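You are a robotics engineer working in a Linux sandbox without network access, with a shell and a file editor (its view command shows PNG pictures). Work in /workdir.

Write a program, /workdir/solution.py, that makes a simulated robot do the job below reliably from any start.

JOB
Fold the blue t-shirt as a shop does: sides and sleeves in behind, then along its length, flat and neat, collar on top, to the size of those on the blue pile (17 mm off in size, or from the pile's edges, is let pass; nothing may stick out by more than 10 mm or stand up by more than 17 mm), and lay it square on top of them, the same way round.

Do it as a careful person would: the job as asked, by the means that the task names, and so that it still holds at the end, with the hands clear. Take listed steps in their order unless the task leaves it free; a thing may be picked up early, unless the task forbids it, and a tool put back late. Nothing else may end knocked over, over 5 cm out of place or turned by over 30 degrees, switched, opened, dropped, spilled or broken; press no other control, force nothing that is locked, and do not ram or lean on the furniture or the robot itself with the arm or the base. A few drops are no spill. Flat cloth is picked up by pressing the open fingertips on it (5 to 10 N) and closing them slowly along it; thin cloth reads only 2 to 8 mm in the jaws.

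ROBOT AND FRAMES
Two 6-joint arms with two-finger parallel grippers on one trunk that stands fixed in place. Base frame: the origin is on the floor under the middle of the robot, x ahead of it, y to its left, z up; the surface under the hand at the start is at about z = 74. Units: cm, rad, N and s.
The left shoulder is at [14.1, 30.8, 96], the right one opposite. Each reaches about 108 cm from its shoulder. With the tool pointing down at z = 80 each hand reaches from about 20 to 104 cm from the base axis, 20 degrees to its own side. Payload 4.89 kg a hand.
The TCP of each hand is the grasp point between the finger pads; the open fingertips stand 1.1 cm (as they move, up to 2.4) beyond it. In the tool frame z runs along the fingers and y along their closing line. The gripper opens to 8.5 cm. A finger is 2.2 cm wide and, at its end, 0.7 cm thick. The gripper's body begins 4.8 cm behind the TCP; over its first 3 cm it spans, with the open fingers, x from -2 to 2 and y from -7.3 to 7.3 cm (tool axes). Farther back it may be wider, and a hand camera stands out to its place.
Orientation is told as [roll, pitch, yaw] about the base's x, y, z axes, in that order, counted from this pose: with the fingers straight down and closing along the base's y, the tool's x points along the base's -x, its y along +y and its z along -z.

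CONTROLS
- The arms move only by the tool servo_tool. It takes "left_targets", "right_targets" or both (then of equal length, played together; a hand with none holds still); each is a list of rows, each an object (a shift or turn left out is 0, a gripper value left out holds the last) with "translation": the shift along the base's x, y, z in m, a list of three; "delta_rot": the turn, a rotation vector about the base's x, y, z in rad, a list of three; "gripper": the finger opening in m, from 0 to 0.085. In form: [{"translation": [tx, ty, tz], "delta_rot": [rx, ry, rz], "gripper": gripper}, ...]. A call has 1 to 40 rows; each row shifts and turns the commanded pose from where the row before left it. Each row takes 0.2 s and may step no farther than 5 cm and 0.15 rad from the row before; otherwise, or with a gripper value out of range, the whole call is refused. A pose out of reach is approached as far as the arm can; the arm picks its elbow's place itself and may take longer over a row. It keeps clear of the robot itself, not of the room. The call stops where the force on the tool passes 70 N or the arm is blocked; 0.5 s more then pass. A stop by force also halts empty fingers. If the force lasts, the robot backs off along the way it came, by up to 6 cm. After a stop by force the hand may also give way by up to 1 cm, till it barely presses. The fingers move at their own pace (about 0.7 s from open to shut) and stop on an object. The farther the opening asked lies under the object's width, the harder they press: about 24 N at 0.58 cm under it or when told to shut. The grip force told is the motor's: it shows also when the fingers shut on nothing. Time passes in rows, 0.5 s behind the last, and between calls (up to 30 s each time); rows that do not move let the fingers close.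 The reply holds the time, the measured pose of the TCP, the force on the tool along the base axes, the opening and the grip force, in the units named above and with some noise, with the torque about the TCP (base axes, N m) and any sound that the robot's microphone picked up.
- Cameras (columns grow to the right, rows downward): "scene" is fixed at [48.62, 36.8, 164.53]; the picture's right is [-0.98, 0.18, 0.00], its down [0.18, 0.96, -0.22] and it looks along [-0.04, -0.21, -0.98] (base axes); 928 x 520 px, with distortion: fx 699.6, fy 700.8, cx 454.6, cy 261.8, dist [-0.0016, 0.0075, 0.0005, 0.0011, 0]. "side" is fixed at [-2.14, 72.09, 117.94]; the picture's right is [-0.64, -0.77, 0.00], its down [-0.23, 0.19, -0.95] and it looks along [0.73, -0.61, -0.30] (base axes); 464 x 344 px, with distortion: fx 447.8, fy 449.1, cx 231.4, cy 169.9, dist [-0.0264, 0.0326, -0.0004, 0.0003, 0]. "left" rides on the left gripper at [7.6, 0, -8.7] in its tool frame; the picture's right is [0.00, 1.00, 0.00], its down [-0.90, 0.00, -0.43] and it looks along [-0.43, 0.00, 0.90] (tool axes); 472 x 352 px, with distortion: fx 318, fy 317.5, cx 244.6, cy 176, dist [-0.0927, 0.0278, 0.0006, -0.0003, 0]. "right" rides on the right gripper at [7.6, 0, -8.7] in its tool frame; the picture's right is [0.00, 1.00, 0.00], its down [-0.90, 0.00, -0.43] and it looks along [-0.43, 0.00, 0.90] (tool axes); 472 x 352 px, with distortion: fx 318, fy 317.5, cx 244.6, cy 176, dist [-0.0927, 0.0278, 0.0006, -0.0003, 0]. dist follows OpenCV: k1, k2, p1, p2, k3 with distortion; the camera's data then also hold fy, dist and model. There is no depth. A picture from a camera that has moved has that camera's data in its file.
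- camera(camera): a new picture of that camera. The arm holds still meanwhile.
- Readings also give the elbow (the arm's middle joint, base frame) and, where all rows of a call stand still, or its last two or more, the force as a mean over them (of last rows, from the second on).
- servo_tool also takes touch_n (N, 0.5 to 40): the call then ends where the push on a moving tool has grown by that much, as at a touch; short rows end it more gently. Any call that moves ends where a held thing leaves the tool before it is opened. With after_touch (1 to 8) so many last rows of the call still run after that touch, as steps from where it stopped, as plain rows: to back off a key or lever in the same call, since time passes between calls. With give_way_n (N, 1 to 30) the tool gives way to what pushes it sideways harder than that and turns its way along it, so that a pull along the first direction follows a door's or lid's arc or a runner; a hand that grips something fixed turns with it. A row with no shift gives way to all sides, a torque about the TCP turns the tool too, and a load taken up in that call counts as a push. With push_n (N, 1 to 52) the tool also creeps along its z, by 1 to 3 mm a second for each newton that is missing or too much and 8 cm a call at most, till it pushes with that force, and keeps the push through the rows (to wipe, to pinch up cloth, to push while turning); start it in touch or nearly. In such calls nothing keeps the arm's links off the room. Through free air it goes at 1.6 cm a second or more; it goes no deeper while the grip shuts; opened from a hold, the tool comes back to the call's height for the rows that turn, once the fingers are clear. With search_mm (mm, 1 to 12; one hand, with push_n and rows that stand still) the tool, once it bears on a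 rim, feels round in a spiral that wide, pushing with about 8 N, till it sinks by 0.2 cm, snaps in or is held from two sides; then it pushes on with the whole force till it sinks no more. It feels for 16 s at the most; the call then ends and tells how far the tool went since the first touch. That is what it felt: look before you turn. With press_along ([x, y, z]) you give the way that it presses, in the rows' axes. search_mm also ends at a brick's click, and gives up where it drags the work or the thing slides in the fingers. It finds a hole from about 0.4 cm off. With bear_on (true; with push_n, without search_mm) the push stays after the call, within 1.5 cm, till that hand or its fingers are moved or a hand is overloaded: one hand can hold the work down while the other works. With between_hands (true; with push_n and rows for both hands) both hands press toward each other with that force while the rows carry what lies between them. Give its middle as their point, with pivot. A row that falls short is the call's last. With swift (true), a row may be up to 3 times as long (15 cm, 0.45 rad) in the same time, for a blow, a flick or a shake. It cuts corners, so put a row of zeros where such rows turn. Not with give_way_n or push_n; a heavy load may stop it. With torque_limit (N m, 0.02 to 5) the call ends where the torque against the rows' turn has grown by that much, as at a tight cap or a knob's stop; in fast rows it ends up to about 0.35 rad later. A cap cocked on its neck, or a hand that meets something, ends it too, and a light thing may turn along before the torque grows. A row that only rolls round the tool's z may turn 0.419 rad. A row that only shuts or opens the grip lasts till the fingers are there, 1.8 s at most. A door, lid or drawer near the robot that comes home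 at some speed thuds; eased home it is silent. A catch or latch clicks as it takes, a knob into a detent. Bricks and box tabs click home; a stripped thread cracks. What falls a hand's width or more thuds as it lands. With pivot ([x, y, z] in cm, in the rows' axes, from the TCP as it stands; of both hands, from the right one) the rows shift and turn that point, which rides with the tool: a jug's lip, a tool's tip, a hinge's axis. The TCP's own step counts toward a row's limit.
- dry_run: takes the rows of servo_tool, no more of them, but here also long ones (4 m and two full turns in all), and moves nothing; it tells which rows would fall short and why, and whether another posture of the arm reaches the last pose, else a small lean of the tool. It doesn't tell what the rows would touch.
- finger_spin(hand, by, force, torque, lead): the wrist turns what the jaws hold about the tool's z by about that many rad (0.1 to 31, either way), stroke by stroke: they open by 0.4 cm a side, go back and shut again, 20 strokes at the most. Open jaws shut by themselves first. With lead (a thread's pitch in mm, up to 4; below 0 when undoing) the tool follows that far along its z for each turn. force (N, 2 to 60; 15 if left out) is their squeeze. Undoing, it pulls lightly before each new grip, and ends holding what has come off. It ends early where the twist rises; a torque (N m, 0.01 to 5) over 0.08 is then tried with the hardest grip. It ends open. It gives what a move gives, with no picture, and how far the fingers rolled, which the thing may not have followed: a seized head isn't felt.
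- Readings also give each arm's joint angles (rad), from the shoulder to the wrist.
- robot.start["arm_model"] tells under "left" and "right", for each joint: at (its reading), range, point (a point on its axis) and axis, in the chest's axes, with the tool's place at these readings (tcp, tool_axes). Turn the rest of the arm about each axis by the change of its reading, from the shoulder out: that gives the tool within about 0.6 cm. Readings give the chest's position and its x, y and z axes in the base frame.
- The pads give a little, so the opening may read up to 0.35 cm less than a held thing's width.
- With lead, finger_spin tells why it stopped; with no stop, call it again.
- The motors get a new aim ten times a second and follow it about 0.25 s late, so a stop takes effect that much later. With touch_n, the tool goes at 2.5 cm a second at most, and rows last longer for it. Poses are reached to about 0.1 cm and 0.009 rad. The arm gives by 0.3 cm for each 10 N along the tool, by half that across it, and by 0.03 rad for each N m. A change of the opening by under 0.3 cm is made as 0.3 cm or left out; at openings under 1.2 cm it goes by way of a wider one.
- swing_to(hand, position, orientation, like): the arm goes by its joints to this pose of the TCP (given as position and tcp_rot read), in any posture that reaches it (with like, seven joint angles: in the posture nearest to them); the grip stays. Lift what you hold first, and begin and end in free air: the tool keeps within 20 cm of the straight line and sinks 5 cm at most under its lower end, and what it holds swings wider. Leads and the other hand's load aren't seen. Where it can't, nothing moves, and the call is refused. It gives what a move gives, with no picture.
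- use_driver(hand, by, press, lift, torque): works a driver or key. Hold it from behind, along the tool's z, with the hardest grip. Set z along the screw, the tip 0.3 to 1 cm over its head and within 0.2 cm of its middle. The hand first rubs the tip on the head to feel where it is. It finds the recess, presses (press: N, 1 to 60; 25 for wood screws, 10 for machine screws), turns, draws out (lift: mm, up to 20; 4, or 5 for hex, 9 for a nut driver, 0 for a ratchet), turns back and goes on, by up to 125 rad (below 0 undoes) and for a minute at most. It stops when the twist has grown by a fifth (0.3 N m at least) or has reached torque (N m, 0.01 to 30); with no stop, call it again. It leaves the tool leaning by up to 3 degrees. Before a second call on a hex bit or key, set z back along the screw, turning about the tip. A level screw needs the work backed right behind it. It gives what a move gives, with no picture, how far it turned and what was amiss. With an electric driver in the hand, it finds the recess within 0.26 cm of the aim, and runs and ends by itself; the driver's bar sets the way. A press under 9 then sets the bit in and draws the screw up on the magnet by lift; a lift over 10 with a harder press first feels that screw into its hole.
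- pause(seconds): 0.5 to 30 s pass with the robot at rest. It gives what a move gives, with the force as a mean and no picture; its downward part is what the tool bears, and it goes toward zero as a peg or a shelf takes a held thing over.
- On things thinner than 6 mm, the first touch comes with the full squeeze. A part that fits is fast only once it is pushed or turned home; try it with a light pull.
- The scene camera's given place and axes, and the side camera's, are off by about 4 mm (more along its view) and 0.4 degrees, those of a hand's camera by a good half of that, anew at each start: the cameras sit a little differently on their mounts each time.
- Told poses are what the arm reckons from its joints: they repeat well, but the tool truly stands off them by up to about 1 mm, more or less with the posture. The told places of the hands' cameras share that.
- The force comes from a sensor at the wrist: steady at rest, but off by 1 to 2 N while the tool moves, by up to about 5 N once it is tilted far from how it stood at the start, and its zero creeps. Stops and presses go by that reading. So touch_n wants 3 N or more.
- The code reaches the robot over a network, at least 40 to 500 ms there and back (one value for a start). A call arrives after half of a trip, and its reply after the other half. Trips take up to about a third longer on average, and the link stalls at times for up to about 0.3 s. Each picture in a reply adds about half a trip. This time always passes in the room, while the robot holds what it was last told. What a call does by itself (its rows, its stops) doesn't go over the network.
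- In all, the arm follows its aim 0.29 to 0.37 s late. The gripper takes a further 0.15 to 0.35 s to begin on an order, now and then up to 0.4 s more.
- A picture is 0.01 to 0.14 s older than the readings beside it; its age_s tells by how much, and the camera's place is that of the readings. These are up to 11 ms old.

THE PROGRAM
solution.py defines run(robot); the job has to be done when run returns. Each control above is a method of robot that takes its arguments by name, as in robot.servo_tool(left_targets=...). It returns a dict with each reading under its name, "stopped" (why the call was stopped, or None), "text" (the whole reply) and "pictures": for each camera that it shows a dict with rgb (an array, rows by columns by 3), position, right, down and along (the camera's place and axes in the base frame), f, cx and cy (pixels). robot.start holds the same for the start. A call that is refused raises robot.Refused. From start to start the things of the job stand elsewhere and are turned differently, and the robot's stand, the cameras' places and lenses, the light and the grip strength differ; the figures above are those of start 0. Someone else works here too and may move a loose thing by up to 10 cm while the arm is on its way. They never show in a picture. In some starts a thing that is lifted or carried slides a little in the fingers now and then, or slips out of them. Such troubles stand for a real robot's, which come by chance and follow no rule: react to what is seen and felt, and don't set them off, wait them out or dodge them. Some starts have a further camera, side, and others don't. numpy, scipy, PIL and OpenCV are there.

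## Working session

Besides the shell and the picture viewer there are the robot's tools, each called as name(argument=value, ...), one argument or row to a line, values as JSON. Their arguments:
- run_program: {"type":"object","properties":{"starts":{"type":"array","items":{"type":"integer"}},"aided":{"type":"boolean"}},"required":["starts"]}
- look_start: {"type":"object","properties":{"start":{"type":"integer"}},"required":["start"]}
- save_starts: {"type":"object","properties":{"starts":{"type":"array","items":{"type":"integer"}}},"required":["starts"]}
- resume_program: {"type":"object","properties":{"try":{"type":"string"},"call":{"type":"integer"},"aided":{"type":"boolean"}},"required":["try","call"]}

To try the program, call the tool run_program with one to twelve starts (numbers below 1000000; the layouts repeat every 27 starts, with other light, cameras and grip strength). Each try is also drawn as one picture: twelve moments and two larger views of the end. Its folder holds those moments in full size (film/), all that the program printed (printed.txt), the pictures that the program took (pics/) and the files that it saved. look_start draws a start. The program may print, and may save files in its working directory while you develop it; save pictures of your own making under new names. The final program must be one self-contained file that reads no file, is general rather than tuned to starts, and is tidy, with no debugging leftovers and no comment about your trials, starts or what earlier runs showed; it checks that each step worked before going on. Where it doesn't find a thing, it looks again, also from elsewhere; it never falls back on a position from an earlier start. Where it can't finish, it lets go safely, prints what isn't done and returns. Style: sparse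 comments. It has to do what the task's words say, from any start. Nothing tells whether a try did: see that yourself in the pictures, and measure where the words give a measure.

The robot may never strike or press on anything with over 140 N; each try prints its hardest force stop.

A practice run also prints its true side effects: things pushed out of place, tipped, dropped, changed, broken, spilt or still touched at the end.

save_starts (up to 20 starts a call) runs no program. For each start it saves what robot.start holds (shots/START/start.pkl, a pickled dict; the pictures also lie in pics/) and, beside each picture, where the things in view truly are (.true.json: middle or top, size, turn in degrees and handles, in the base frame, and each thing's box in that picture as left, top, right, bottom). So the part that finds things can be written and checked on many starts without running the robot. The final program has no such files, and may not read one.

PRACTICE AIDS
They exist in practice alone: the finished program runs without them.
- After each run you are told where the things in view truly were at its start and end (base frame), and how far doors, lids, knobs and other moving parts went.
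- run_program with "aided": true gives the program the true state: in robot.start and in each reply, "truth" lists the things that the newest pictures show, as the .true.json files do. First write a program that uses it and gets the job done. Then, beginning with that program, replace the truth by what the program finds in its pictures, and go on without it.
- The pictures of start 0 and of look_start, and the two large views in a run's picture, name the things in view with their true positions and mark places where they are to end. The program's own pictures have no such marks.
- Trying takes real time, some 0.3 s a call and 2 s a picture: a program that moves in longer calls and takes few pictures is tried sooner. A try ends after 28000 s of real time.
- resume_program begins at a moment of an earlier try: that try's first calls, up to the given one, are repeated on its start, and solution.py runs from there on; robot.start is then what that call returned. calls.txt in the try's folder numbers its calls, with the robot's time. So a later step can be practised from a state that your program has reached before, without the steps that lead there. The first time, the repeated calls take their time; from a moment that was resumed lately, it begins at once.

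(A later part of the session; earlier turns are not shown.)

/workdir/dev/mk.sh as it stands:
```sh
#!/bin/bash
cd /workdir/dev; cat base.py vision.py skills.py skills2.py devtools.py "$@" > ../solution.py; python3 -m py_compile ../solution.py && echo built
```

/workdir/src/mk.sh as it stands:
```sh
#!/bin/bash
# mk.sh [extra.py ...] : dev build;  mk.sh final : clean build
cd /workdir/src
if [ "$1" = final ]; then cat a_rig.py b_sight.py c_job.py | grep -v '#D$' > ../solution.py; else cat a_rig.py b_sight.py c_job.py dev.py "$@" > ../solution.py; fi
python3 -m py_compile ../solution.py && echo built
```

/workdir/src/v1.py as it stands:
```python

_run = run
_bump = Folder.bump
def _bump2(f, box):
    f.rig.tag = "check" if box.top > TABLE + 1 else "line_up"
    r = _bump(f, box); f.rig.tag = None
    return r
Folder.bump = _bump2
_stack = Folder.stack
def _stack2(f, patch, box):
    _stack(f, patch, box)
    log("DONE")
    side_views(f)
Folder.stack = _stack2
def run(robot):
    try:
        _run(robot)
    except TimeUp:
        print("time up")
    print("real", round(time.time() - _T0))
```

```bash
cd /workdir; cp src/c_job.py dev/c_job_023.py; src/mk.sh v1.py
```

```text
built
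```

run_program(
  starts=[162,165,169,173,176,178,180,182,185,187,191,195],
  aided=true,
)

```text
start 162: the program ran to its end; ended at 304 s after 134 calls; force stops 0; side effects: none; picture: runs/023_start162/film.png
truly, at the start (base frame, cm): blue t-shirt middle [62.8, 36.5, 76.6], its own corners (two of the hem, then the upper outer ends) [[64.7, 36.4, 74.1], [59.7, 40.8, 74.1], [56.5, 43.6, 74.5], [71.4, 31.5, 74.1]], the middle of its top edge [59.2, 47.4, 74.1], 24% lying open; folded blue t-shirt middle [51.5, 77.9, 79.2], turned -85.0 degrees; folded blue t-shirt middle [52.2, 77.7, 77.1], turned -84.0 degrees; folded blue t-shirt middle [52.7, 78.1, 75.0], turned -86.0 degrees
truly, at the end (base frame, cm): blue t-shirt middle [50.9, 77.9, 81.5], its own corners (two of the hem, then the upper outer ends) [[58.8, 80.4, 80.9], [58.9, 76.4, 81.2], [52.4, 76.9, 81.3], [53.2, 81.7, 81.1]], the middle of its top edge [62.2, 79.5, 80.4], 28% lying open
real 2027

start 165: the program ran to its end; ended at 764 s after 282 calls; force stops 0; side effects: kids tee is still touched; picture: runs/023_start165/film.png
truly, at the start (base frame, cm): blue t-shirt middle [54.9, 31.4, 76.6], its own corners (two of the hem, then the upper outer ends) [[56.8, 31.0, 74.1], [52.6, 36.2, 74.1], [49.9, 39.5, 74.5], [62.5, 25.1, 74.1]], the middle of its top edge [53.3, 42.8, 74.1], 24% lying open; folded blue t-shirt middle [57.2, 65.9, 79.2], turned -116.0 degrees; folded blue t-shirt middle [57.0, 65.5, 77.1], turned -114.0 degrees; folded blue t-shirt middle [57.7, 65.9, 75.0], turned -117.0 degrees
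truly, at the end (base frame, cm): blue t-shirt middle [58.0, -0.8, 74.8], its own corners (two of the hem, then the upper outer ends) [[79.1, 7.6, 75.2], [79.3, -8.9, 74.2], [51.7, -9.2, 74.1], [43.9, 6.6, 76.1]], the middle of its top edge [39.7, -6.2, 74.4], 73% lying open
time up
real 5430

start 169: the program ran to its end; ended at 397 s after 176 calls; force stops 0; side effects: none; picture: runs/023_start169/film.png
truly, at the start (base frame, cm): blue t-shirt middle [62.0, 38.8, 76.6], its own corners (two of the hem, then the upper outer ends) [[63.7, 38.0, 74.1], [60.8, 44.1, 74.1], [59.0, 47.9, 74.5], [67.9, 30.9, 74.1]], the middle of its top edge [63.0, 50.3, 74.1], 24% lying open; folded blue t-shirt middle [53.6, 84.5, 79.2], turned -72.0 degrees; folded blue t-shirt middle [54.2, 84.0, 77.1], turned -71.0 degrees; folded blue t-shirt middle [54.6, 84.9, 75.0], turned -74.0 degrees
truly, at the end (base frame, cm): blue t-shirt middle [52.0, 84.5, 81.4], its own corners (two of the hem, then the upper outer ends) [[58.2, 89.7, 81.2], [59.5, 83.4, 81.1], [58.3, 82.0, 81.2], [50.0, 93.0, 81.2]], the middle of its top edge [62.5, 89.8, 80.4], 30% lying open
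real 2428

start 173: the program ran to its end; ended at 304 s after 130 calls; force stops 0; side effects: none; picture: runs/023_start173/film.png
truly, at the start (base frame, cm): blue t-shirt middle [53.5, 35.8, 76.6], its own corners (two of the hem, then the upper outer ends) [[54.9, 34.4, 74.1], [54.0, 41.1, 74.1], [53.5, 45.3, 74.5], [56.6, 26.4, 74.1]], the middle of its top edge [58.1, 46.3, 74.1], 24% lying open; folded blue t-shirt middle [52.1, 73.4, 79.2], turned -105.0 degrees; folded blue t-shirt middle [52.2, 72.2, 77.1], turned -104.0 degrees; folded blue t-shirt middle [52.9, 72.8, 75.0], turned -106.0 degrees
truly, at the end (base frame, cm): blue t-shirt middle [51.3, 74.3, 81.4], its own corners (two of the hem, then the upper outer ends) [[60.8, 73.9, 81.6], [58.4, 69.0, 81.0], [55.2, 76.9, 82.0], [54.0, 80.6, 81.2]], the middle of its top edge [61.7, 71.3, 80.4], 27% lying open; folded blue t-shirt middle [52.4, 74.0, 79.2], turned -106.0 degrees; folded blue t-shirt middle [52.2, 72.2, 77.1], turned -104.0 degrees
real 2007

start 176: the program ran to its end; ended at 286 s after 134 calls; force stops 0; side effects: none; picture: runs/023_start176/film.png
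truly, at the start (base frame, cm): blue t-shirt middle [50.1, 33.4, 76.6], its own corners (two of the hem, then the upper outer ends) [[51.7, 32.3, 74.1], [49.8, 38.7, 74.1], [48.5, 42.8, 74.5], [54.7, 24.6, 74.1]], the middle of its top edge [52.9, 44.5, 74.1], 24% lying open; folded blue t-shirt middle [52.2, 75.3, 79.2], turned -64.0 degrees; folded blue t-shirt middle [52.8, 74.4, 77.1], turned -63.0 degrees; folded blue t-shirt middle [53.1, 75.2, 75.0], turned -66.0 degrees
truly, at the end (base frame, cm): blue t-shirt middle [51.8, 74.8, 81.4], its own corners (two of the hem, then the upper outer ends) [[57.6, 82.1, 81.2], [60.7, 76.1, 81.3], [58.7, 68.0, 80.5], [51.3, 79.7, 81.1]], the middle of its top edge [61.5, 80.9, 80.4], 29% lying open; folded blue t-shirt middle [52.0, 75.9, 79.2], turned -66.0 degrees
real 1975

start 178: the program ran to its end; ended at 767 s after 302 calls; force stops 0; side effects: kids tee is still touched; picture: runs/023_start178/film.png
truly, at the start (base frame, cm): blue t-shirt middle [52.4, 33.1, 76.6], its own corners (two of the hem, then the upper outer ends) [[54.3, 32.7, 74.1], [50.1, 37.9, 74.1], [47.5, 41.2, 74.5], [60.0, 26.7, 74.1]], the middle of its top edge [50.9, 44.5, 74.1], 24% lying open; folded blue t-shirt middle [44.2, 68.0, 79.2], turned -67.0 degrees; folded blue t-shirt middle [44.9, 67.1, 77.1], turned -66.0 degrees; folded blue t-shirt middle [45.2, 68.1, 75.0], turned -69.0 degrees
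truly, at the end (base frame, cm): blue t-shirt middle [62.6, -3.3, 74.5], its own corners (two of the hem, then the upper outer ends) [[74.4, 19.2, 74.9], [54.8, 17.4, 74.6], [39.3, -11.6, 75.3], [71.1, -14.6, 74.1]], the middle of its top edge [62.2, -23.2, 74.5], 85% lying open
time up
real 5404

start 180: the program ran to its end; ended at 821 s after 323 calls; force stops 0; side effects: kids tee is still touched; picture: runs/023_start180/film.png
truly, at the start (base frame, cm): blue t-shirt middle [70.9, 36.4, 76.6], its own corners (two of the hem, then the upper outer ends) [[72.8, 36.5, 74.1], [67.3, 40.4, 74.1], [63.9, 42.8, 74.5], [80.0, 32.4, 74.1]], the middle of its top edge [66.2, 46.9, 74.1], 24% lying open; folded blue t-shirt middle [58.6, 72.9, 79.2], turned -99.0 degrees; folded blue t-shirt middle [58.8, 71.6, 77.1], turned -98.0 degrees; folded blue t-shirt middle [59.4, 72.0, 75.0], turned -101.0 degrees
truly, at the end (base frame, cm): blue t-shirt middle [70.0, -1.1, 74.8], its own corners (two of the hem, then the upper outer ends) [[47.1, -5.4, 74.9], [47.7, 0.1, 74.7], [84.8, 1.7, 75.1], [81.2, -7.6, 75.7]], the middle of its top edge [89.3, -1.1, 74.2], 50% lying open
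time up
real 5410

start 182: the program ran to its end; ended at 308 s after 134 calls; force stops 0; side effects: none; picture: runs/023_start182/film.png
truly, at the start (base frame, cm): blue t-shirt middle [64.3, 33.9, 76.6], its own corners (two of the hem, then the upper outer ends) [[66.0, 33.3, 74.1], [62.5, 39.0, 74.1], [60.3, 42.5, 74.5], [71.0, 26.7, 74.1]], the middle of its top edge [64.0, 45.4, 74.1], 24% lying open; folded blue t-shirt middle [49.5, 80.9, 79.2], turned -94.0 degrees; folded blue t-shirt middle [49.8, 80.0, 77.1], turned -92.0 degrees; folded blue t-shirt middle [50.3, 80.3, 75.0], turned -95.0 degrees
truly, at the end (base frame, cm): blue t-shirt middle [48.3, 80.5, 81.4], its own corners (two of the hem, then the upper outer ends) [[56.4, 82.1, 80.9], [55.9, 77.8, 81.1], [50.1, 73.5, 81.0], [52.1, 85.8, 81.1]], the middle of its top edge [59.5, 78.5, 80.4], 28% lying open
real 2159

start 185: the program ran to its end; ended at 830 s after 352 calls; force stops 0; side effects: kids tee is still touched; picture: runs/023_start185/film.png
truly, at the start (base frame, cm): blue t-shirt middle [66.1, 26.0, 76.6], its own corners (two of the hem, then the upper outer ends) [[67.7, 24.8, 74.1], [66.0, 31.3, 74.1], [64.9, 35.4, 74.5], [70.4, 17.0, 74.1]], the middle of its top edge [69.3, 37.0, 74.1], 24% lying open; folded blue t-shirt middle [63.5, 55.6, 79.2], turned -61.0 degrees; folded blue t-shirt middle [64.1, 54.7, 77.1], turned -60.0 degrees; folded blue t-shirt middle [64.3, 55.5, 75.0], turned -62.0 degrees
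truly, at the end (base frame, cm): blue t-shirt middle [62.0, 55.8, 81.4], its own corners (two of the hem, then the upper outer ends) [[66.3, 62.7, 81.1], [69.3, 57.9, 80.8], [70.9, 56.6, 81.7], [57.7, 64.1, 81.1]], the middle of its top edge [71.9, 61.2, 80.4], 28% lying open; folded blue t-shirt middle [63.2, 56.3, 79.2], turned -62.0 degrees; folded blue t-shirt middle [64.1, 54.7, 77.1], turned -60.0 degrees; folded blue t-shirt middle [64.3, 55.5, 75.0], turned -63.0 degrees
time up
real 5405

start 187: the program ran to its end; ended at 314 s after 130 calls; force stops 0; side effects: none; picture: runs/023_start187/film.png
truly, at the start (base frame, cm): blue t-shirt middle [54.5, 33.0, 76.6], its own corners (two of the hem, then the upper outer ends) [[56.2, 32.2, 74.1], [53.0, 38.1, 74.1], [51.0, 41.8, 74.5], [60.8, 25.3, 74.1]], the middle of its top edge [54.9, 44.5, 74.1], 24% lying open; folded blue t-shirt middle [49.4, 72.5, 79.2], turned -116.0 degrees; folded blue t-shirt middle [49.3, 72.1, 77.1], turned -115.0 degrees; folded blue t-shirt middle [50.0, 72.4, 75.0], turned -118.0 degrees
truly, at the end (base frame, cm): blue t-shirt middle [48.5, 71.5, 81.3], its own corners (two of the hem, then the upper outer ends) [[56.9, 71.2, 81.5], [55.5, 66.3, 81.4], [45.7, 63.2, 80.7], [55.0, 77.3, 81.1]], the middle of its top edge [58.8, 66.3, 80.4], 28% lying open; folded blue t-shirt middle [49.5, 72.7, 79.2], turned -117.0 degrees; folded blue t-shirt middle [49.2, 72.0, 77.1], turned -115.0 degrees; folded blue t-shirt middle [50.0, 72.4, 75.0], turned -118.0 degrees
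real 2167

start 191: the program ran to its end; ended at 287 s after 139 calls; force stops 0; side effects: none; picture: runs/023_start191/film.png
truly, at the start (base frame, cm): blue t-shirt middle [81.1, -6.3, 76.6], its own corners (two of the hem, then the upper outer ends) [[82.7, -7.3, 74.1], [80.5, -1.0, 74.1], [79.0, 2.9, 74.5], [86.2, -14.8, 74.1]], the middle of its top edge [83.2, 5.0, 74.1], 24% lying open
truly, at the end (base frame, cm): blue t-shirt middle [89.6, 40.5, 81.5], its own corners (two of the hem, then the upper outer ends) [[98.0, 43.4, 81.4], [97.3, 36.0, 81.3], [94.0, 35.3, 81.2], [91.6, 50.1, 81.0]], the middle of its top edge [101.2, 41.5, 80.4], 29% lying open
real 2086

start 195: the program ran to its end; ended at 876 s after 346 calls; force stops 0; side effects: kids tee is still touched; picture: runs/023_start195/film.png
truly, at the start (base frame, cm): blue t-shirt middle [62.9, -6.8, 76.6], its own corners (two of the hem, then the upper outer ends) [[64.5, -7.8, 74.1], [62.3, -1.5, 74.1], [60.8, 2.5, 74.5], [68.0, -15.3, 74.1]], the middle of its top edge [65.1, 4.5, 74.1], 24% lying open; folded blue t-shirt middle [59.5, 34.8, 79.2], turned -108.0 degrees; folded blue t-shirt middle [59.5, 33.8, 77.1], turned -107.0 degrees; folded blue t-shirt middle [60.2, 34.4, 75.0], turned -110.0 degrees
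truly, at the end (base frame, cm): blue t-shirt middle [69.1, -5.7, 74.4], its own corners (two of the hem, then the upper outer ends) [[68.0, -29.9, 74.2], [86.8, -21.7, 74.1], [86.7, 12.6, 75.9], [43.3, -5.3, 75.0]], the middle of its top edge [62.4, 12.7, 74.2], 91% lying open
time up
real 5414
```

```bash
cd /workdir; for s in 162 169 173 176 182 187 191; do echo "== $s"; grep -v "^\[....\] #" runs/023_start$s/log.txt | grep -E "again|trouble|package|bump|on pile|DONE|widths|error" | cut -c1-130; done
```

```text
== 162
[1073] widths [16.62, 17.02, 17.22, 17.22, 17.22, 17.62, 18.01]
[1246] package [46.23, 1.57] 179.93 18.0 22.4 [0.57, -3.03] 0.93 0.31
[1263] bump 1.0 2.4 5.5 -8.7 5
[1437] package [48.13, 17.33] 1.45 18.01 22.8 [0.58, -3.19] 0.91 0.17
[1551] package [52.2, 51.42] 2.36 18.03 22.8 [0.64, -3.07] 0.92 0.18
[1727] on pile [-0.08, 0.32] 0.91 18.19 22.17 [0.35, 0.25] [[0.66, 0.23], [0.23, -0.26]]
[2003] bump 0.7 2.3 7.17 -5.39 5
[2006] on pile [0.09, 0.43] 0.57 18.8 22.35 [0.47, 0.74] [[0.72, 0.28], [0.41, -0.22]]
[2006] DONE
== 169
[1144] widths [16.61, 16.81, 17.01, 17.01, 17.21, 17.61, 17.81]
[1356] package [45.27, 1.51] 179.42 17.61 23.42 [0.79, -2.96] 0.93 0.16
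[1377] bump 1.1 2.4 6.7 -1.46 5
[1544] package [49.46, 16.89] 14.32 17.64 23.49 [0.89, -2.97] 0.92 0.28
[1676] package [60.16, 59.13] 14.91 17.62 23.39 [0.91, -2.94] 0.92 0.27
[1913] on pile [0.21, 0.06] -0.69 18.16 22.83 [0.83, -0.01] [[0.56, 0.22], [0.19, 0.35]]
[2171] bump 1.1 2.2 7.14 -2.65 5
[2241] bump 0.9 2.2 6.64 -7.65 5
[2304] bump 0.9 2.1 8.89 -0.4 5
[2402] bump 0.8 2.1 6.39 -5.65 5
[2406] on pile [0.22, -0.25] -0.28 18.67 23.14 [0.49, -0.49] [[0.98, 0.46], [0.06, 0.7]]
[2406] DONE
== 173
[1020] widths [16.8, 17.01, 17.01, 17.41, 17.41, 17.61, 18.01]
[1218] package [52.15, 2.73] -179.63 17.8 21.82 [0.48, -3.4] 0.95 0.11
[1239] bump 1.4 2.7 4.1 1.34 5
[1412] package [50.22, 18.74] -20.65 17.99 21.9 [0.08, -3.5] 0.94 0.17
[1550] package [44.41, 48.44] -17.67 17.91 22.02 [0.15, -3.58] 0.94 0.21
[1748] on pile [0.26, -0.37] -0.89 17.76 21.66 [0.9, -0.06] [[0.41, -0.24], [-0.87, 0.52]]
[1984] bump 0.7 2.2 7.6 -4.9 5
[1987] on pile [0.37, -0.11] -1.69 18.11 21.85 [1.06, 0.5] [[0.35, -0.1], [-0.53, 0.41]]
[1987] DONE
== 176
[ 994] widths [16.61, 17.01, 17.21, 17.21, 17.4, 17.81, 18.2]
[1172] package [42.49, 2.61] 179.96 17.8 22.4 [-0.09, -3.57] 0.9 0.31
[1190] bump 0.9 2.5 6.35 -8.2 5
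[1328] package [49.41, 17.84] 21.63 17.97 22.44 [-0.02, -3.52] 0.89 0.42
[1446] package [62.48, 51.19] 23.19 18.07 22.25 [-0.06, -3.37] 0.91 0.36
[1659] on pile [-0.12, 0.21] -0.16 18.89 22.29 [0.7, 0.1] [[0.99, 0.87], [-0.05, -0.32]]
[1958] bump 0.7 2.5 -6.25 -9.29 5
[1961] on pile [-0.16, 0.32] 0.22 19.39 22.36 [0.5, 0.57] [[0.72, 0.8], [0.13, -0.41]]
[1961] DONE
== 182
[1198] widths [16.61, 16.81, 17.01, 17.21, 17.41, 17.41, 17.81]
[1373] package [50.18, 1.36] 178.3 17.42 22.75 [-0.06, -2.64] 0.91 0.65
[1390] bump 1.2 2.2 5.54 -8.12 5
[1540] package [49.24, 17.05] -11.0 17.42 22.61 [-0.08, -2.66] 0.91 0.37
[1680] package [46.23, 55.12] -5.46 17.49 22.66 [-0.05, -2.72] 0.91 0.41
[1876] on pile [0.01, -0.46] -3.69 17.63 22.3 [0.55, -0.37] [[-0.18, 0.83], [-0.67, 1.02]]
[2134] bump 0.7 2.2 6.44 -3.13 5
[2138] on pile [-0.49, -0.19] -3.94 17.84 22.71 [0.08, 0.07] [[-0.23, 1.31], [-0.04, 0.85]]
[2138] DONE
== 187
[1130] widths [16.63, 17.03, 17.23, 17.23, 17.23, 17.63, 18.03]
[1325] package [37.03, 2.16] 179.99 17.6 22.8 [-0.27, -2.92] 0.93 0.32
[1344] bump 0.9 2.6 4.45 2.6 5
[1518] package [36.7, 17.93] -24.38 17.65 22.72 [-0.57, -3.08] 0.92 0.48
[1649] package [36.63, 49.48] -30.6 17.76 22.73 [-0.61, -3.09] 0.93 0.32
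[1865] on pile [-0.31, 0.51] 3.92 18.88 22.35 [-0.04, 0.58] [[0.7, 1.42], [0.73, -0.44]]
[2144] bump 0.6 2.3 -4.46 -5.69 5
[2148] on pile [-0.9, 0.69] 0.96 18.84 22.75 [-0.78, 0.96] [[-0.42, 1.23], [0.86, -0.49]]
[2148] DONE
== 191
[1133] widths [16.61, 16.83, 16.8, 17.17, 17.43, 17.99, 18.05]
[1318] package [64.26, 0.01] -171.85 17.82 22.88 [0.43, -3.48] 0.92 0.11
[1333] bump 1.4 3.2 2.59 8.06 5
[1482] package [78.51, 7.83] 0.73 17.8 22.69 [-0.07, -3.27] 0.91 0.34
[1565] package [91.75, 13.41] 3.27 18.05 22.73 [-0.15, -3.0] 0.91 0.23
[1769] on pile [0.38, -0.33] -3.57 18.26 22.39 [1.56, -0.32] [[0.97, 0.57], [-0.6, 0.73]]
[2002] bump 1.1 2.3 8.92 -8.59 5
[2076] bump 0.8 2.3 8.92 -3.09 5
[2079] on pile [0.6, -0.45] -2.51 19.18 22.52 [1.66, -0.37] [[1.45, 0.64], [-0.59, 0.88]]
[2079] DONE
```

```bash
cd /workdir; for s in 165 178 180 185 195; do echo "== $s"; grep -v "^\[....\] #" runs/023_start$s/log.txt | grep -E "again|trouble|package|bump|on pile|DONE|widths|error|spread|take off" | cut -c1-130; done
```

```text
== 165
[  34] spread 0 340.28 [] 0 None 19.35
[ 461] spread 1 1207.36 [0.93, 0.82, 0.82] 0.93 None 12.25
[ 531] spread 2 1221.68 [0.95, 0.81, 0.8] 0.95 None 12.23
[ 797] spread 3 1377.0 [0.96, 0.8, 0.77] 0.96 None 10.65
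[1039] widths [16.62, 16.62, 17.02, 17.82, 18.02, 18.22, 18.62]
[1220] package [40.96, 0.15] 178.02 19.02 23.31 [-0.28, -1.96] 0.93 0.2
[1220] again: the folded shirt isn't of the pile's size and shape
[1224] spread 0 423.88 [] 0 [42.89, 0.38] 5.36
[1470] trouble the shirt slipped from the fingers or the arm was stopped
[1485] spread 1 403.84 [] 0 [42.2, 6.11] 6.25
[1964] spread 2 761.28 [0.77, 0.77] 0.77 None 27.45
[2185] spread 3 1353.12 [0.93, 0.79, 0.73] 0.93 [57.23, 5.67] 10.05
[2225] spread 4 1377.2 [0.92, 0.79, 0.76] 0.92 [57.4, 5.51] 10.15
[2534] spread 5 1286.44 [0.93, 0.81, 0.81] 0.93 None 9.45
[2579] spread 6 1293.76 [0.94, 0.84, 0.82] 0.94 None 9.37
[2840] widths [16.52, 17.12, 17.67, 18.29, 18.73, 18.09, 19.33]
[3058] package [40.26, 3.26] 97.15 22.63 22.6 [-3.35, -3.97] 0.85 0.77
[3058] again: the folded shirt isn't of the pile's size and shape
[3062] spread 0 461.04 [] 0 [44.06, -0.27] 3.73
[3329] spread 1 878.72 [0.89, 0.87, 0.75] 0.89 None 17.85
[3375] spread 2 905.24 [0.93, 0.86, 0.78] 0.93 None 19.0
[3657] spread 3 1094.2 [0.95, 0.83, 0.76] 0.95 None 0.95
[3700] spread 4 1095.04 [0.95, 0.82, 0.8] 0.95 None 1.37
[3957] spread 5 1084.16 [0.96, 0.8, 0.75] 0.96 None 10.05
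[4188] spread 6 1091.16 [0.96, 0.83, 0.79] 0.96 None 10.45
[4424] spread 7 1030.88 [0.91, 0.88, 0.85] 0.91 None 18.45
[4631] spread 8 1180.16 [0.87, 0.86, 0.72] 0.87 None 10.65
[4668] spread 9 1181.0 [0.91, 0.91, 0.72] 0.91 None 11.47
[4847] spread 10 984.16 [0.94, 0.82, 0.62] 0.94 [60.82, 9.13] 23.89
[4893] spread 11 1052.6 [0.93, 0.78, 0.68] 0.93 [60.54, 8.28] 24.46
[5076] spread 12 1046.32 [0.89, 0.86, 0.82] 0.89 None 14.85
[5120] spread 13 1032.08 [0.93, 0.88, 0.83] 0.93 None 15.88
[5313] spread 14 1111.92 [0.94, 0.78, 0.77] 0.94 None 13.85
[5348] spread 15 1111.12 [0.95, 0.81, 0.76] 0.95 None 14.67
== 178
[  35] spread 0 332.32 [] 0 None 21.73
[ 453] spread 1 1155.24 [0.92, 0.83, 0.82] 0.92 None 18.45
[ 516] spread 2 1171.92 [0.93, 0.84, 0.83] 0.93 None 18.19
[ 820] spread 3 1340.12 [0.85, 0.82, 0.82] 0.85 None 6.31
[1013] spread 4 1183.08 [0.94, 0.81, 0.78] 0.94 None 25.05
[1061] spread 5 1190.76 [0.95, 0.82, 0.8] 0.95 None 24.93
[1292] spread 6 1347.12 [0.96, 0.74] 0.96 None 15.05
[1617] widths [17.24, 17.04, 17.24, 17.04, 16.84, 16.64, 16.84]
[1848] package [40.57, 0.45] -179.69 17.0 23.57 [-0.32, -2.61] 0.85 1.15
[1848] again: the folded shirt isn't of the pile's size and shape
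[1852] spread 0 379.64 [] 0 [43.22, 0.74] 9.56
[2065] spread 1 368.56 [] 0 [43.03, 0.72] 9.31
[2202] spread 2 370.6 [] 0 [43.21, 0.62] 9.18
[2584] spread 3 563.88 [] 0 None 36.05
[2748] spread 4 1275.52 [0.88, 0.81, 0.78] 0.88 [57.21, 7.65] 15.65
[2801] spread 5 1293.12 [0.9, 0.83, 0.78] 0.9 [57.65, 7.45] 16.08
[3097] spread 6 1240.2 [0.95, 0.85, 0.79] 0.95 None 15.65
[3156] spread 7 1256.52 [0.98, 0.9, 0.87] 0.98 None 15.73
[3402] spread 8 1297.72 [0.96, 0.73] 0.96 None 15.25
[3693] widths [16.44, 17.01, 17.05, 16.64, 17.23, 17.25, 18.25]
[3888] package [41.15, 0.05] 175.43 18.67 22.67 [0.27, -3.55] 0.91 0.14
[3909] bump 1.1 2.7 3.42 -2.09 5
[4093] package [45.14, 14.76] 18.91 18.67 22.8 [0.2, -3.34] 0.89 0.33
[4205] package [52.7, 42.31] 19.36 18.64 22.64 [0.15, -3.01] 0.9 0.41
[4380] on pile [-0.08, 0.07] 1.81 19.34 22.04 [0.6, 0.49] [[1.37, 0.88], [0.07, -0.17]]
[4630] bump 1.2 2.4 -4.64 3.89 5
[4696] bump 0.7 2.3 6.11 -3.36 5
[4699] on pile [-1.16, 0.51] 0.04 19.62 22.59 [-0.57, 1.25] [[-0.01, 2.28], [0.59, -0.31]]
[4699] again: the shirt doesn't lie square on the pile
[4703] take off False True
[4879] spread 0 390.56 [] 0 [45.04, 12.72] 13.78
[5078] spread 1 713.44 [0.82, 0.79] 0.82 None 28.85
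[5249] spread 2 1246.68 [0.82, 0.8, 0.8] 0.82 [58.5, -6.12] 16.25
== 180
[  36] spread 0 336.16 [] 0 None 20.6
[ 553] spread 1 984.84 [0.81, 0.76, 0.72] 0.81 [78.79, -3.81] 12.85
[ 797] spread 2 1390.4 [0.92, 0.77, 0.77] 0.92 None 8.25
[ 836] spread 3 1386.88 [0.9, 0.83, 0.76] 0.9 None 8.46
[1019] spread 4 1280.36 [0.94, 0.82, 0.74] 0.94 [70.95, -8.22] 11.65
[1064] spread 5 1299.12 [0.93, 0.81, 0.75] 0.93 [72.06, -8.04] 11.55
[1276] spread 6 1336.84 [0.92, 0.86, 0.8] 0.92 None 9.05
[1314] spread 7 1348.4 [0.94, 0.87, 0.8] 0.94 None 8.96
[1571] widths [14.8, 14.8, 15.2, 15.8, 16.2, 16.4, 16.0]
[1571] again: the sides were not folded in evenly
[1590] spread 0 649.88 [0.64, 0.61] 0.64 None 9.53
[1834] spread 1 671.24 [0.69, 0.66] 0.69 None 29.93
[2073] spread 2 704.44 [0.72, 0.66] 0.72 None 25.31
[2198] trouble the shirt slipped from the fingers or the arm was stopped
[2204] spread 3 509.52 [] 0 [55.62, 26.24] 6.45
[2524] spread 4 1005.64 [0.92, 0.83, 0.8] 0.92 [78.86, -10.83] 22.05
[2732] spread 5 1093.68 [0.95, 0.79, 0.77] 0.95 None 11.65
[2792] spread 6 1124.72 [0.9, 0.88, 0.85] 0.9 None 12.65
[3071] spread 7 1104.8 [0.91, 0.86, 0.79] 0.91 None 16.84
[3127] spread 8 1115.16 [0.94, 0.88, 0.8] 0.94 None 17.23
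[3388] spread 9 1379.04 [0.95, 0.8, 0.75] 0.95 [75.28, -0.41] 7.85
[3595] spread 10 1430.88 [0.95, 0.77, 0.74] 0.95 None 8.45
[3957] widths [16.15, 16.18, 16.38, 16.35, 15.98, 15.98, 16.15]
[3957] again: the sides were not folded in evenly
[3975] spread 0 676.36 [0.68, 0.67] 0.68 None 9.34
[4281] spread 1 673.52 [0.64, 0.61] 0.64 None 27.85
[4527] spread 2 617.48 [] 0 None 28.7
[4689] spread 3 1219.36 [0.95, 0.77, 0.76] 0.95 None 13.85
[4735] spread 4 1243.12 [0.96, 0.78, 0.77] 0.96 None 14.28
[4977] spread 5 1260.2 [0.96, 0.85, 0.82] 0.96 None 0.71
[5016] spread 6 1269.32 [0.97, 0.88, 0.83] 0.97 None 1.2
[5187] spread 7 1301.36 [0.97, 0.83, 0.77] 0.97 None 8.25
[5226] spread 8 1314.6 [0.96, 0.82, 0.78] 0.96 None 8.52
== 185
[  28] spread 0 347.0 [] 0 None 16.53
[ 508] spread 1 1196.28 [0.93, 0.85, 0.81] 0.93 None 9.25
[ 556] spread 2 1211.2 [0.95, 0.84, 0.83] 0.95 None 9.25
[ 824] spread 3 1432.72 [0.96, 0.75, 0.73] 0.96 None 7.45
[1046] widths [17.42, 17.61, 17.42, 17.62, 17.62, 17.62, 18.02]
[1222] package [54.2, 0.59] 178.73 18.41 23.05 [-0.03, -3.53] 0.9 0.69
[1238] bump 0.9 3.1 -6.95 -3.27 5
[1370] package [62.8, 13.97] 26.67 18.27 23.08 [-0.03, -3.39] 0.89 0.81
[1467] package [74.71, 31.79] 25.99 18.22 23.09 [-0.08, -3.39] 0.89 0.83
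[1677] on pile [0.38, 0.22] 0.92 19.41 22.36 [1.07, 0.11] [[1.34, 1.08], [0.27, 0.09]]
[1934] bump 1.0 2.4 7.86 -2.59 5
[2005] bump 0.8 2.2 -4.89 -9.59 5
[2008] on pile [0.35, 0.15] 0.86 19.68 22.62 [0.77, -0.14] [[1.34, 0.77], [0.34, 0.05]]
[2008] again: the shirt doesn't lie square on the pile
[2012] take off False True
[2154] spread 0 379.84 [] 0 [57.93, 2.0] 7.17
[2316] trouble the shirt slipped from the fingers or the arm was stopped
[2324] spread 1 447.24 [] 0 [62.3, 2.68] 9.25
[2611] spread 2 715.36 [0.79, 0.78, 0.67] 0.78 None 21.65
[2824] spread 3 1373.92 [0.94, 0.83, 0.74] 0.94 None 8.05
[2883] spread 4 1391.52 [0.94, 0.79, 0.74] 0.94 None 7.93
[3109] spread 5 1380.92 [0.96, 0.82, 0.75] 0.96 None 7.45
[3167] spread 6 1380.96 [0.97, 0.81, 0.75] 0.97 None 7.89
[3439] widths [17.04, 17.23, 17.44, 17.43, 17.43, 17.63, 17.83]
[3617] package [83.88, -0.61] 3.27 17.64 23.85 [-0.5, -2.93] 0.84 0.85
[3617] again: the folded shirt isn't of the pile's size and shape
[3620] spread 0 377.64 [] 0 [81.2, -1.47] 32.64
[3811] spread 1 375.96 [] 0 [81.57, -1.0] 32.38
[4216] spread 2 785.4 [0.79, 0.71] 0.79 [86.57, 1.87] 21.25
[4422] spread 3 1387.32 [0.93, 0.78, 0.76] 0.93 None 9.05
[4460] spread 4 1411.8 [0.94, 0.8, 0.8] 0.94 None 9.0
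[4622] spread 5 1355.16 [0.95, 0.79, 0.74] 0.95 None 7.85
[4654] spread 6 1376.8 [0.95, 0.75, 0.71] 0.95 None 7.91
[4845] widths [17.23, 17.43, 17.43, 17.43, 17.63, 18.03, 18.03]
[4988] package [83.88, -1.34] -0.78 17.8 23.16 [-0.76, -2.93] 0.9 0.1
[5004] bump 1.1 3.1 6.35 -10.58 4
[5105] package [74.28, 32.0] 27.04 17.64 23.1 [-0.45, -3.2] 0.91 0.17
[5230] on pile [0.27, -0.04] -1.25 18.15 22.68 [0.83, 0.06] [[0.15, -0.27], [-0.02, 0.32]]
[5386] bump 1.3 2.2 7.84 -4.37 5
== 195
[  33] spread 0 340.52 [] 0 None 18.24
[ 470] spread 1 1215.2 [0.92, 0.84, 0.82] 0.92 None 10.85
[ 524] spread 2 1218.52 [0.95, 0.83, 0.83] 0.95 None 10.87
[ 779] spread 3 1426.24 [0.98, 0.75] 0.98 None 3.04
[1010] widths [17.46, 17.24, 16.83, 16.86, 17.26, 17.47, 18.07]
[1208] package [43.55, -6.73] -176.84 17.44 23.64 [0.04, -3.21] 0.9 0.2
[1227] bump 0.9 2.7 5.03 -8.82 5
[1361] package [47.74, 5.91] -21.85 17.4 23.23 [-0.04, -2.69] 0.91 0.16
[1446] package [49.74, 10.54] -21.05 17.32 23.1 [0.01, -2.66] 0.91 0.28
[1618] on pile [-0.17, 0.31] -0.4 18.86 22.42 [0.63, 0.31] [[0.63, 0.89], [0.25, -0.17]]
[1891] bump 1.4 2.1 -9.1 -6.4 5
[1970] bump 1.0 2.2 -9.1 1.85 5
[2034] bump 0.6 2.1 2.15 -6.4 5
[2037] on pile [-0.88, 0.58] -0.6 18.89 22.74 [-0.56, 0.59] [[0.11, 1.71], [0.66, -0.33]]
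[2037] again: the shirt doesn't lie square on the pile
[2041] take off False True
[2176] spread 0 405.68 [] 0 [55.31, -17.18] 12.29
[2510] spread 1 843.76 [0.82, 0.82, 0.79] 0.82 None 19.25
[2691] spread 2 883.44 [0.86, 0.78, 0.78] 0.86 None 23.25
[2745] spread 3 898.56 [0.87, 0.81, 0.81] 0.87 None 22.35
[3097] spread 4 1149.12 [0.83, 0.71] 0.83 None 13.72
[3328] spread 5 1247.44 [0.83, 0.83, 0.72] 0.83 None 7.45
[3616] spread 6 1118.56 [0.88, 0.81, 0.8] 0.88 None 20.87
[3658] spread 7 1153.76 [0.93, 0.85, 0.84] 0.93 None 20.99
[3974] spread 8 1379.52 [0.95, 0.77, 0.73] 0.95 None 9.25
[4021] spread 9 1380.4 [0.95, 0.84, 0.77] 0.95 None 8.91
[4251] spread 10 1302.16 [0.95, 0.84, 0.81] 0.95 None 9.45
[4298] spread 11 1307.84 [0.98, 0.84, 0.82] 0.98 None 9.56
[4511] widths [17.02, 17.42, 17.02, 17.22, 17.22, 17.22, 17.42]
[4621] package [51.9, -5.59] -176.65 18.64 21.0 [-1.36, -1.99] 0.91 0.1
[4621] again: the folded shirt isn't of the pile's size and shape
[4625] spread 0 364.64 [] 0 [53.7, -4.18] 7.36
[4859] spread 1 818.4 [0.79, 0.77, 0.76] 0.77 None 22.05
[4999] trouble the shirt slipped from the fingers or the arm was stopped
[5004] spread 2 810.96 [0.79, 0.77, 0.74] 0.77 None 22.85
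[5202] spread 3 656.32 [0.75, 0.69] 0.75 None 27.81
[5351] spread 4 1330.48 [0.85, 0.74] 0.85 [66.07, -0.99] 7.45
[5383] spread 5 1357.96 [0.86, 0.82, 0.74] 0.86 [66.97, -0.8] 8.68
```

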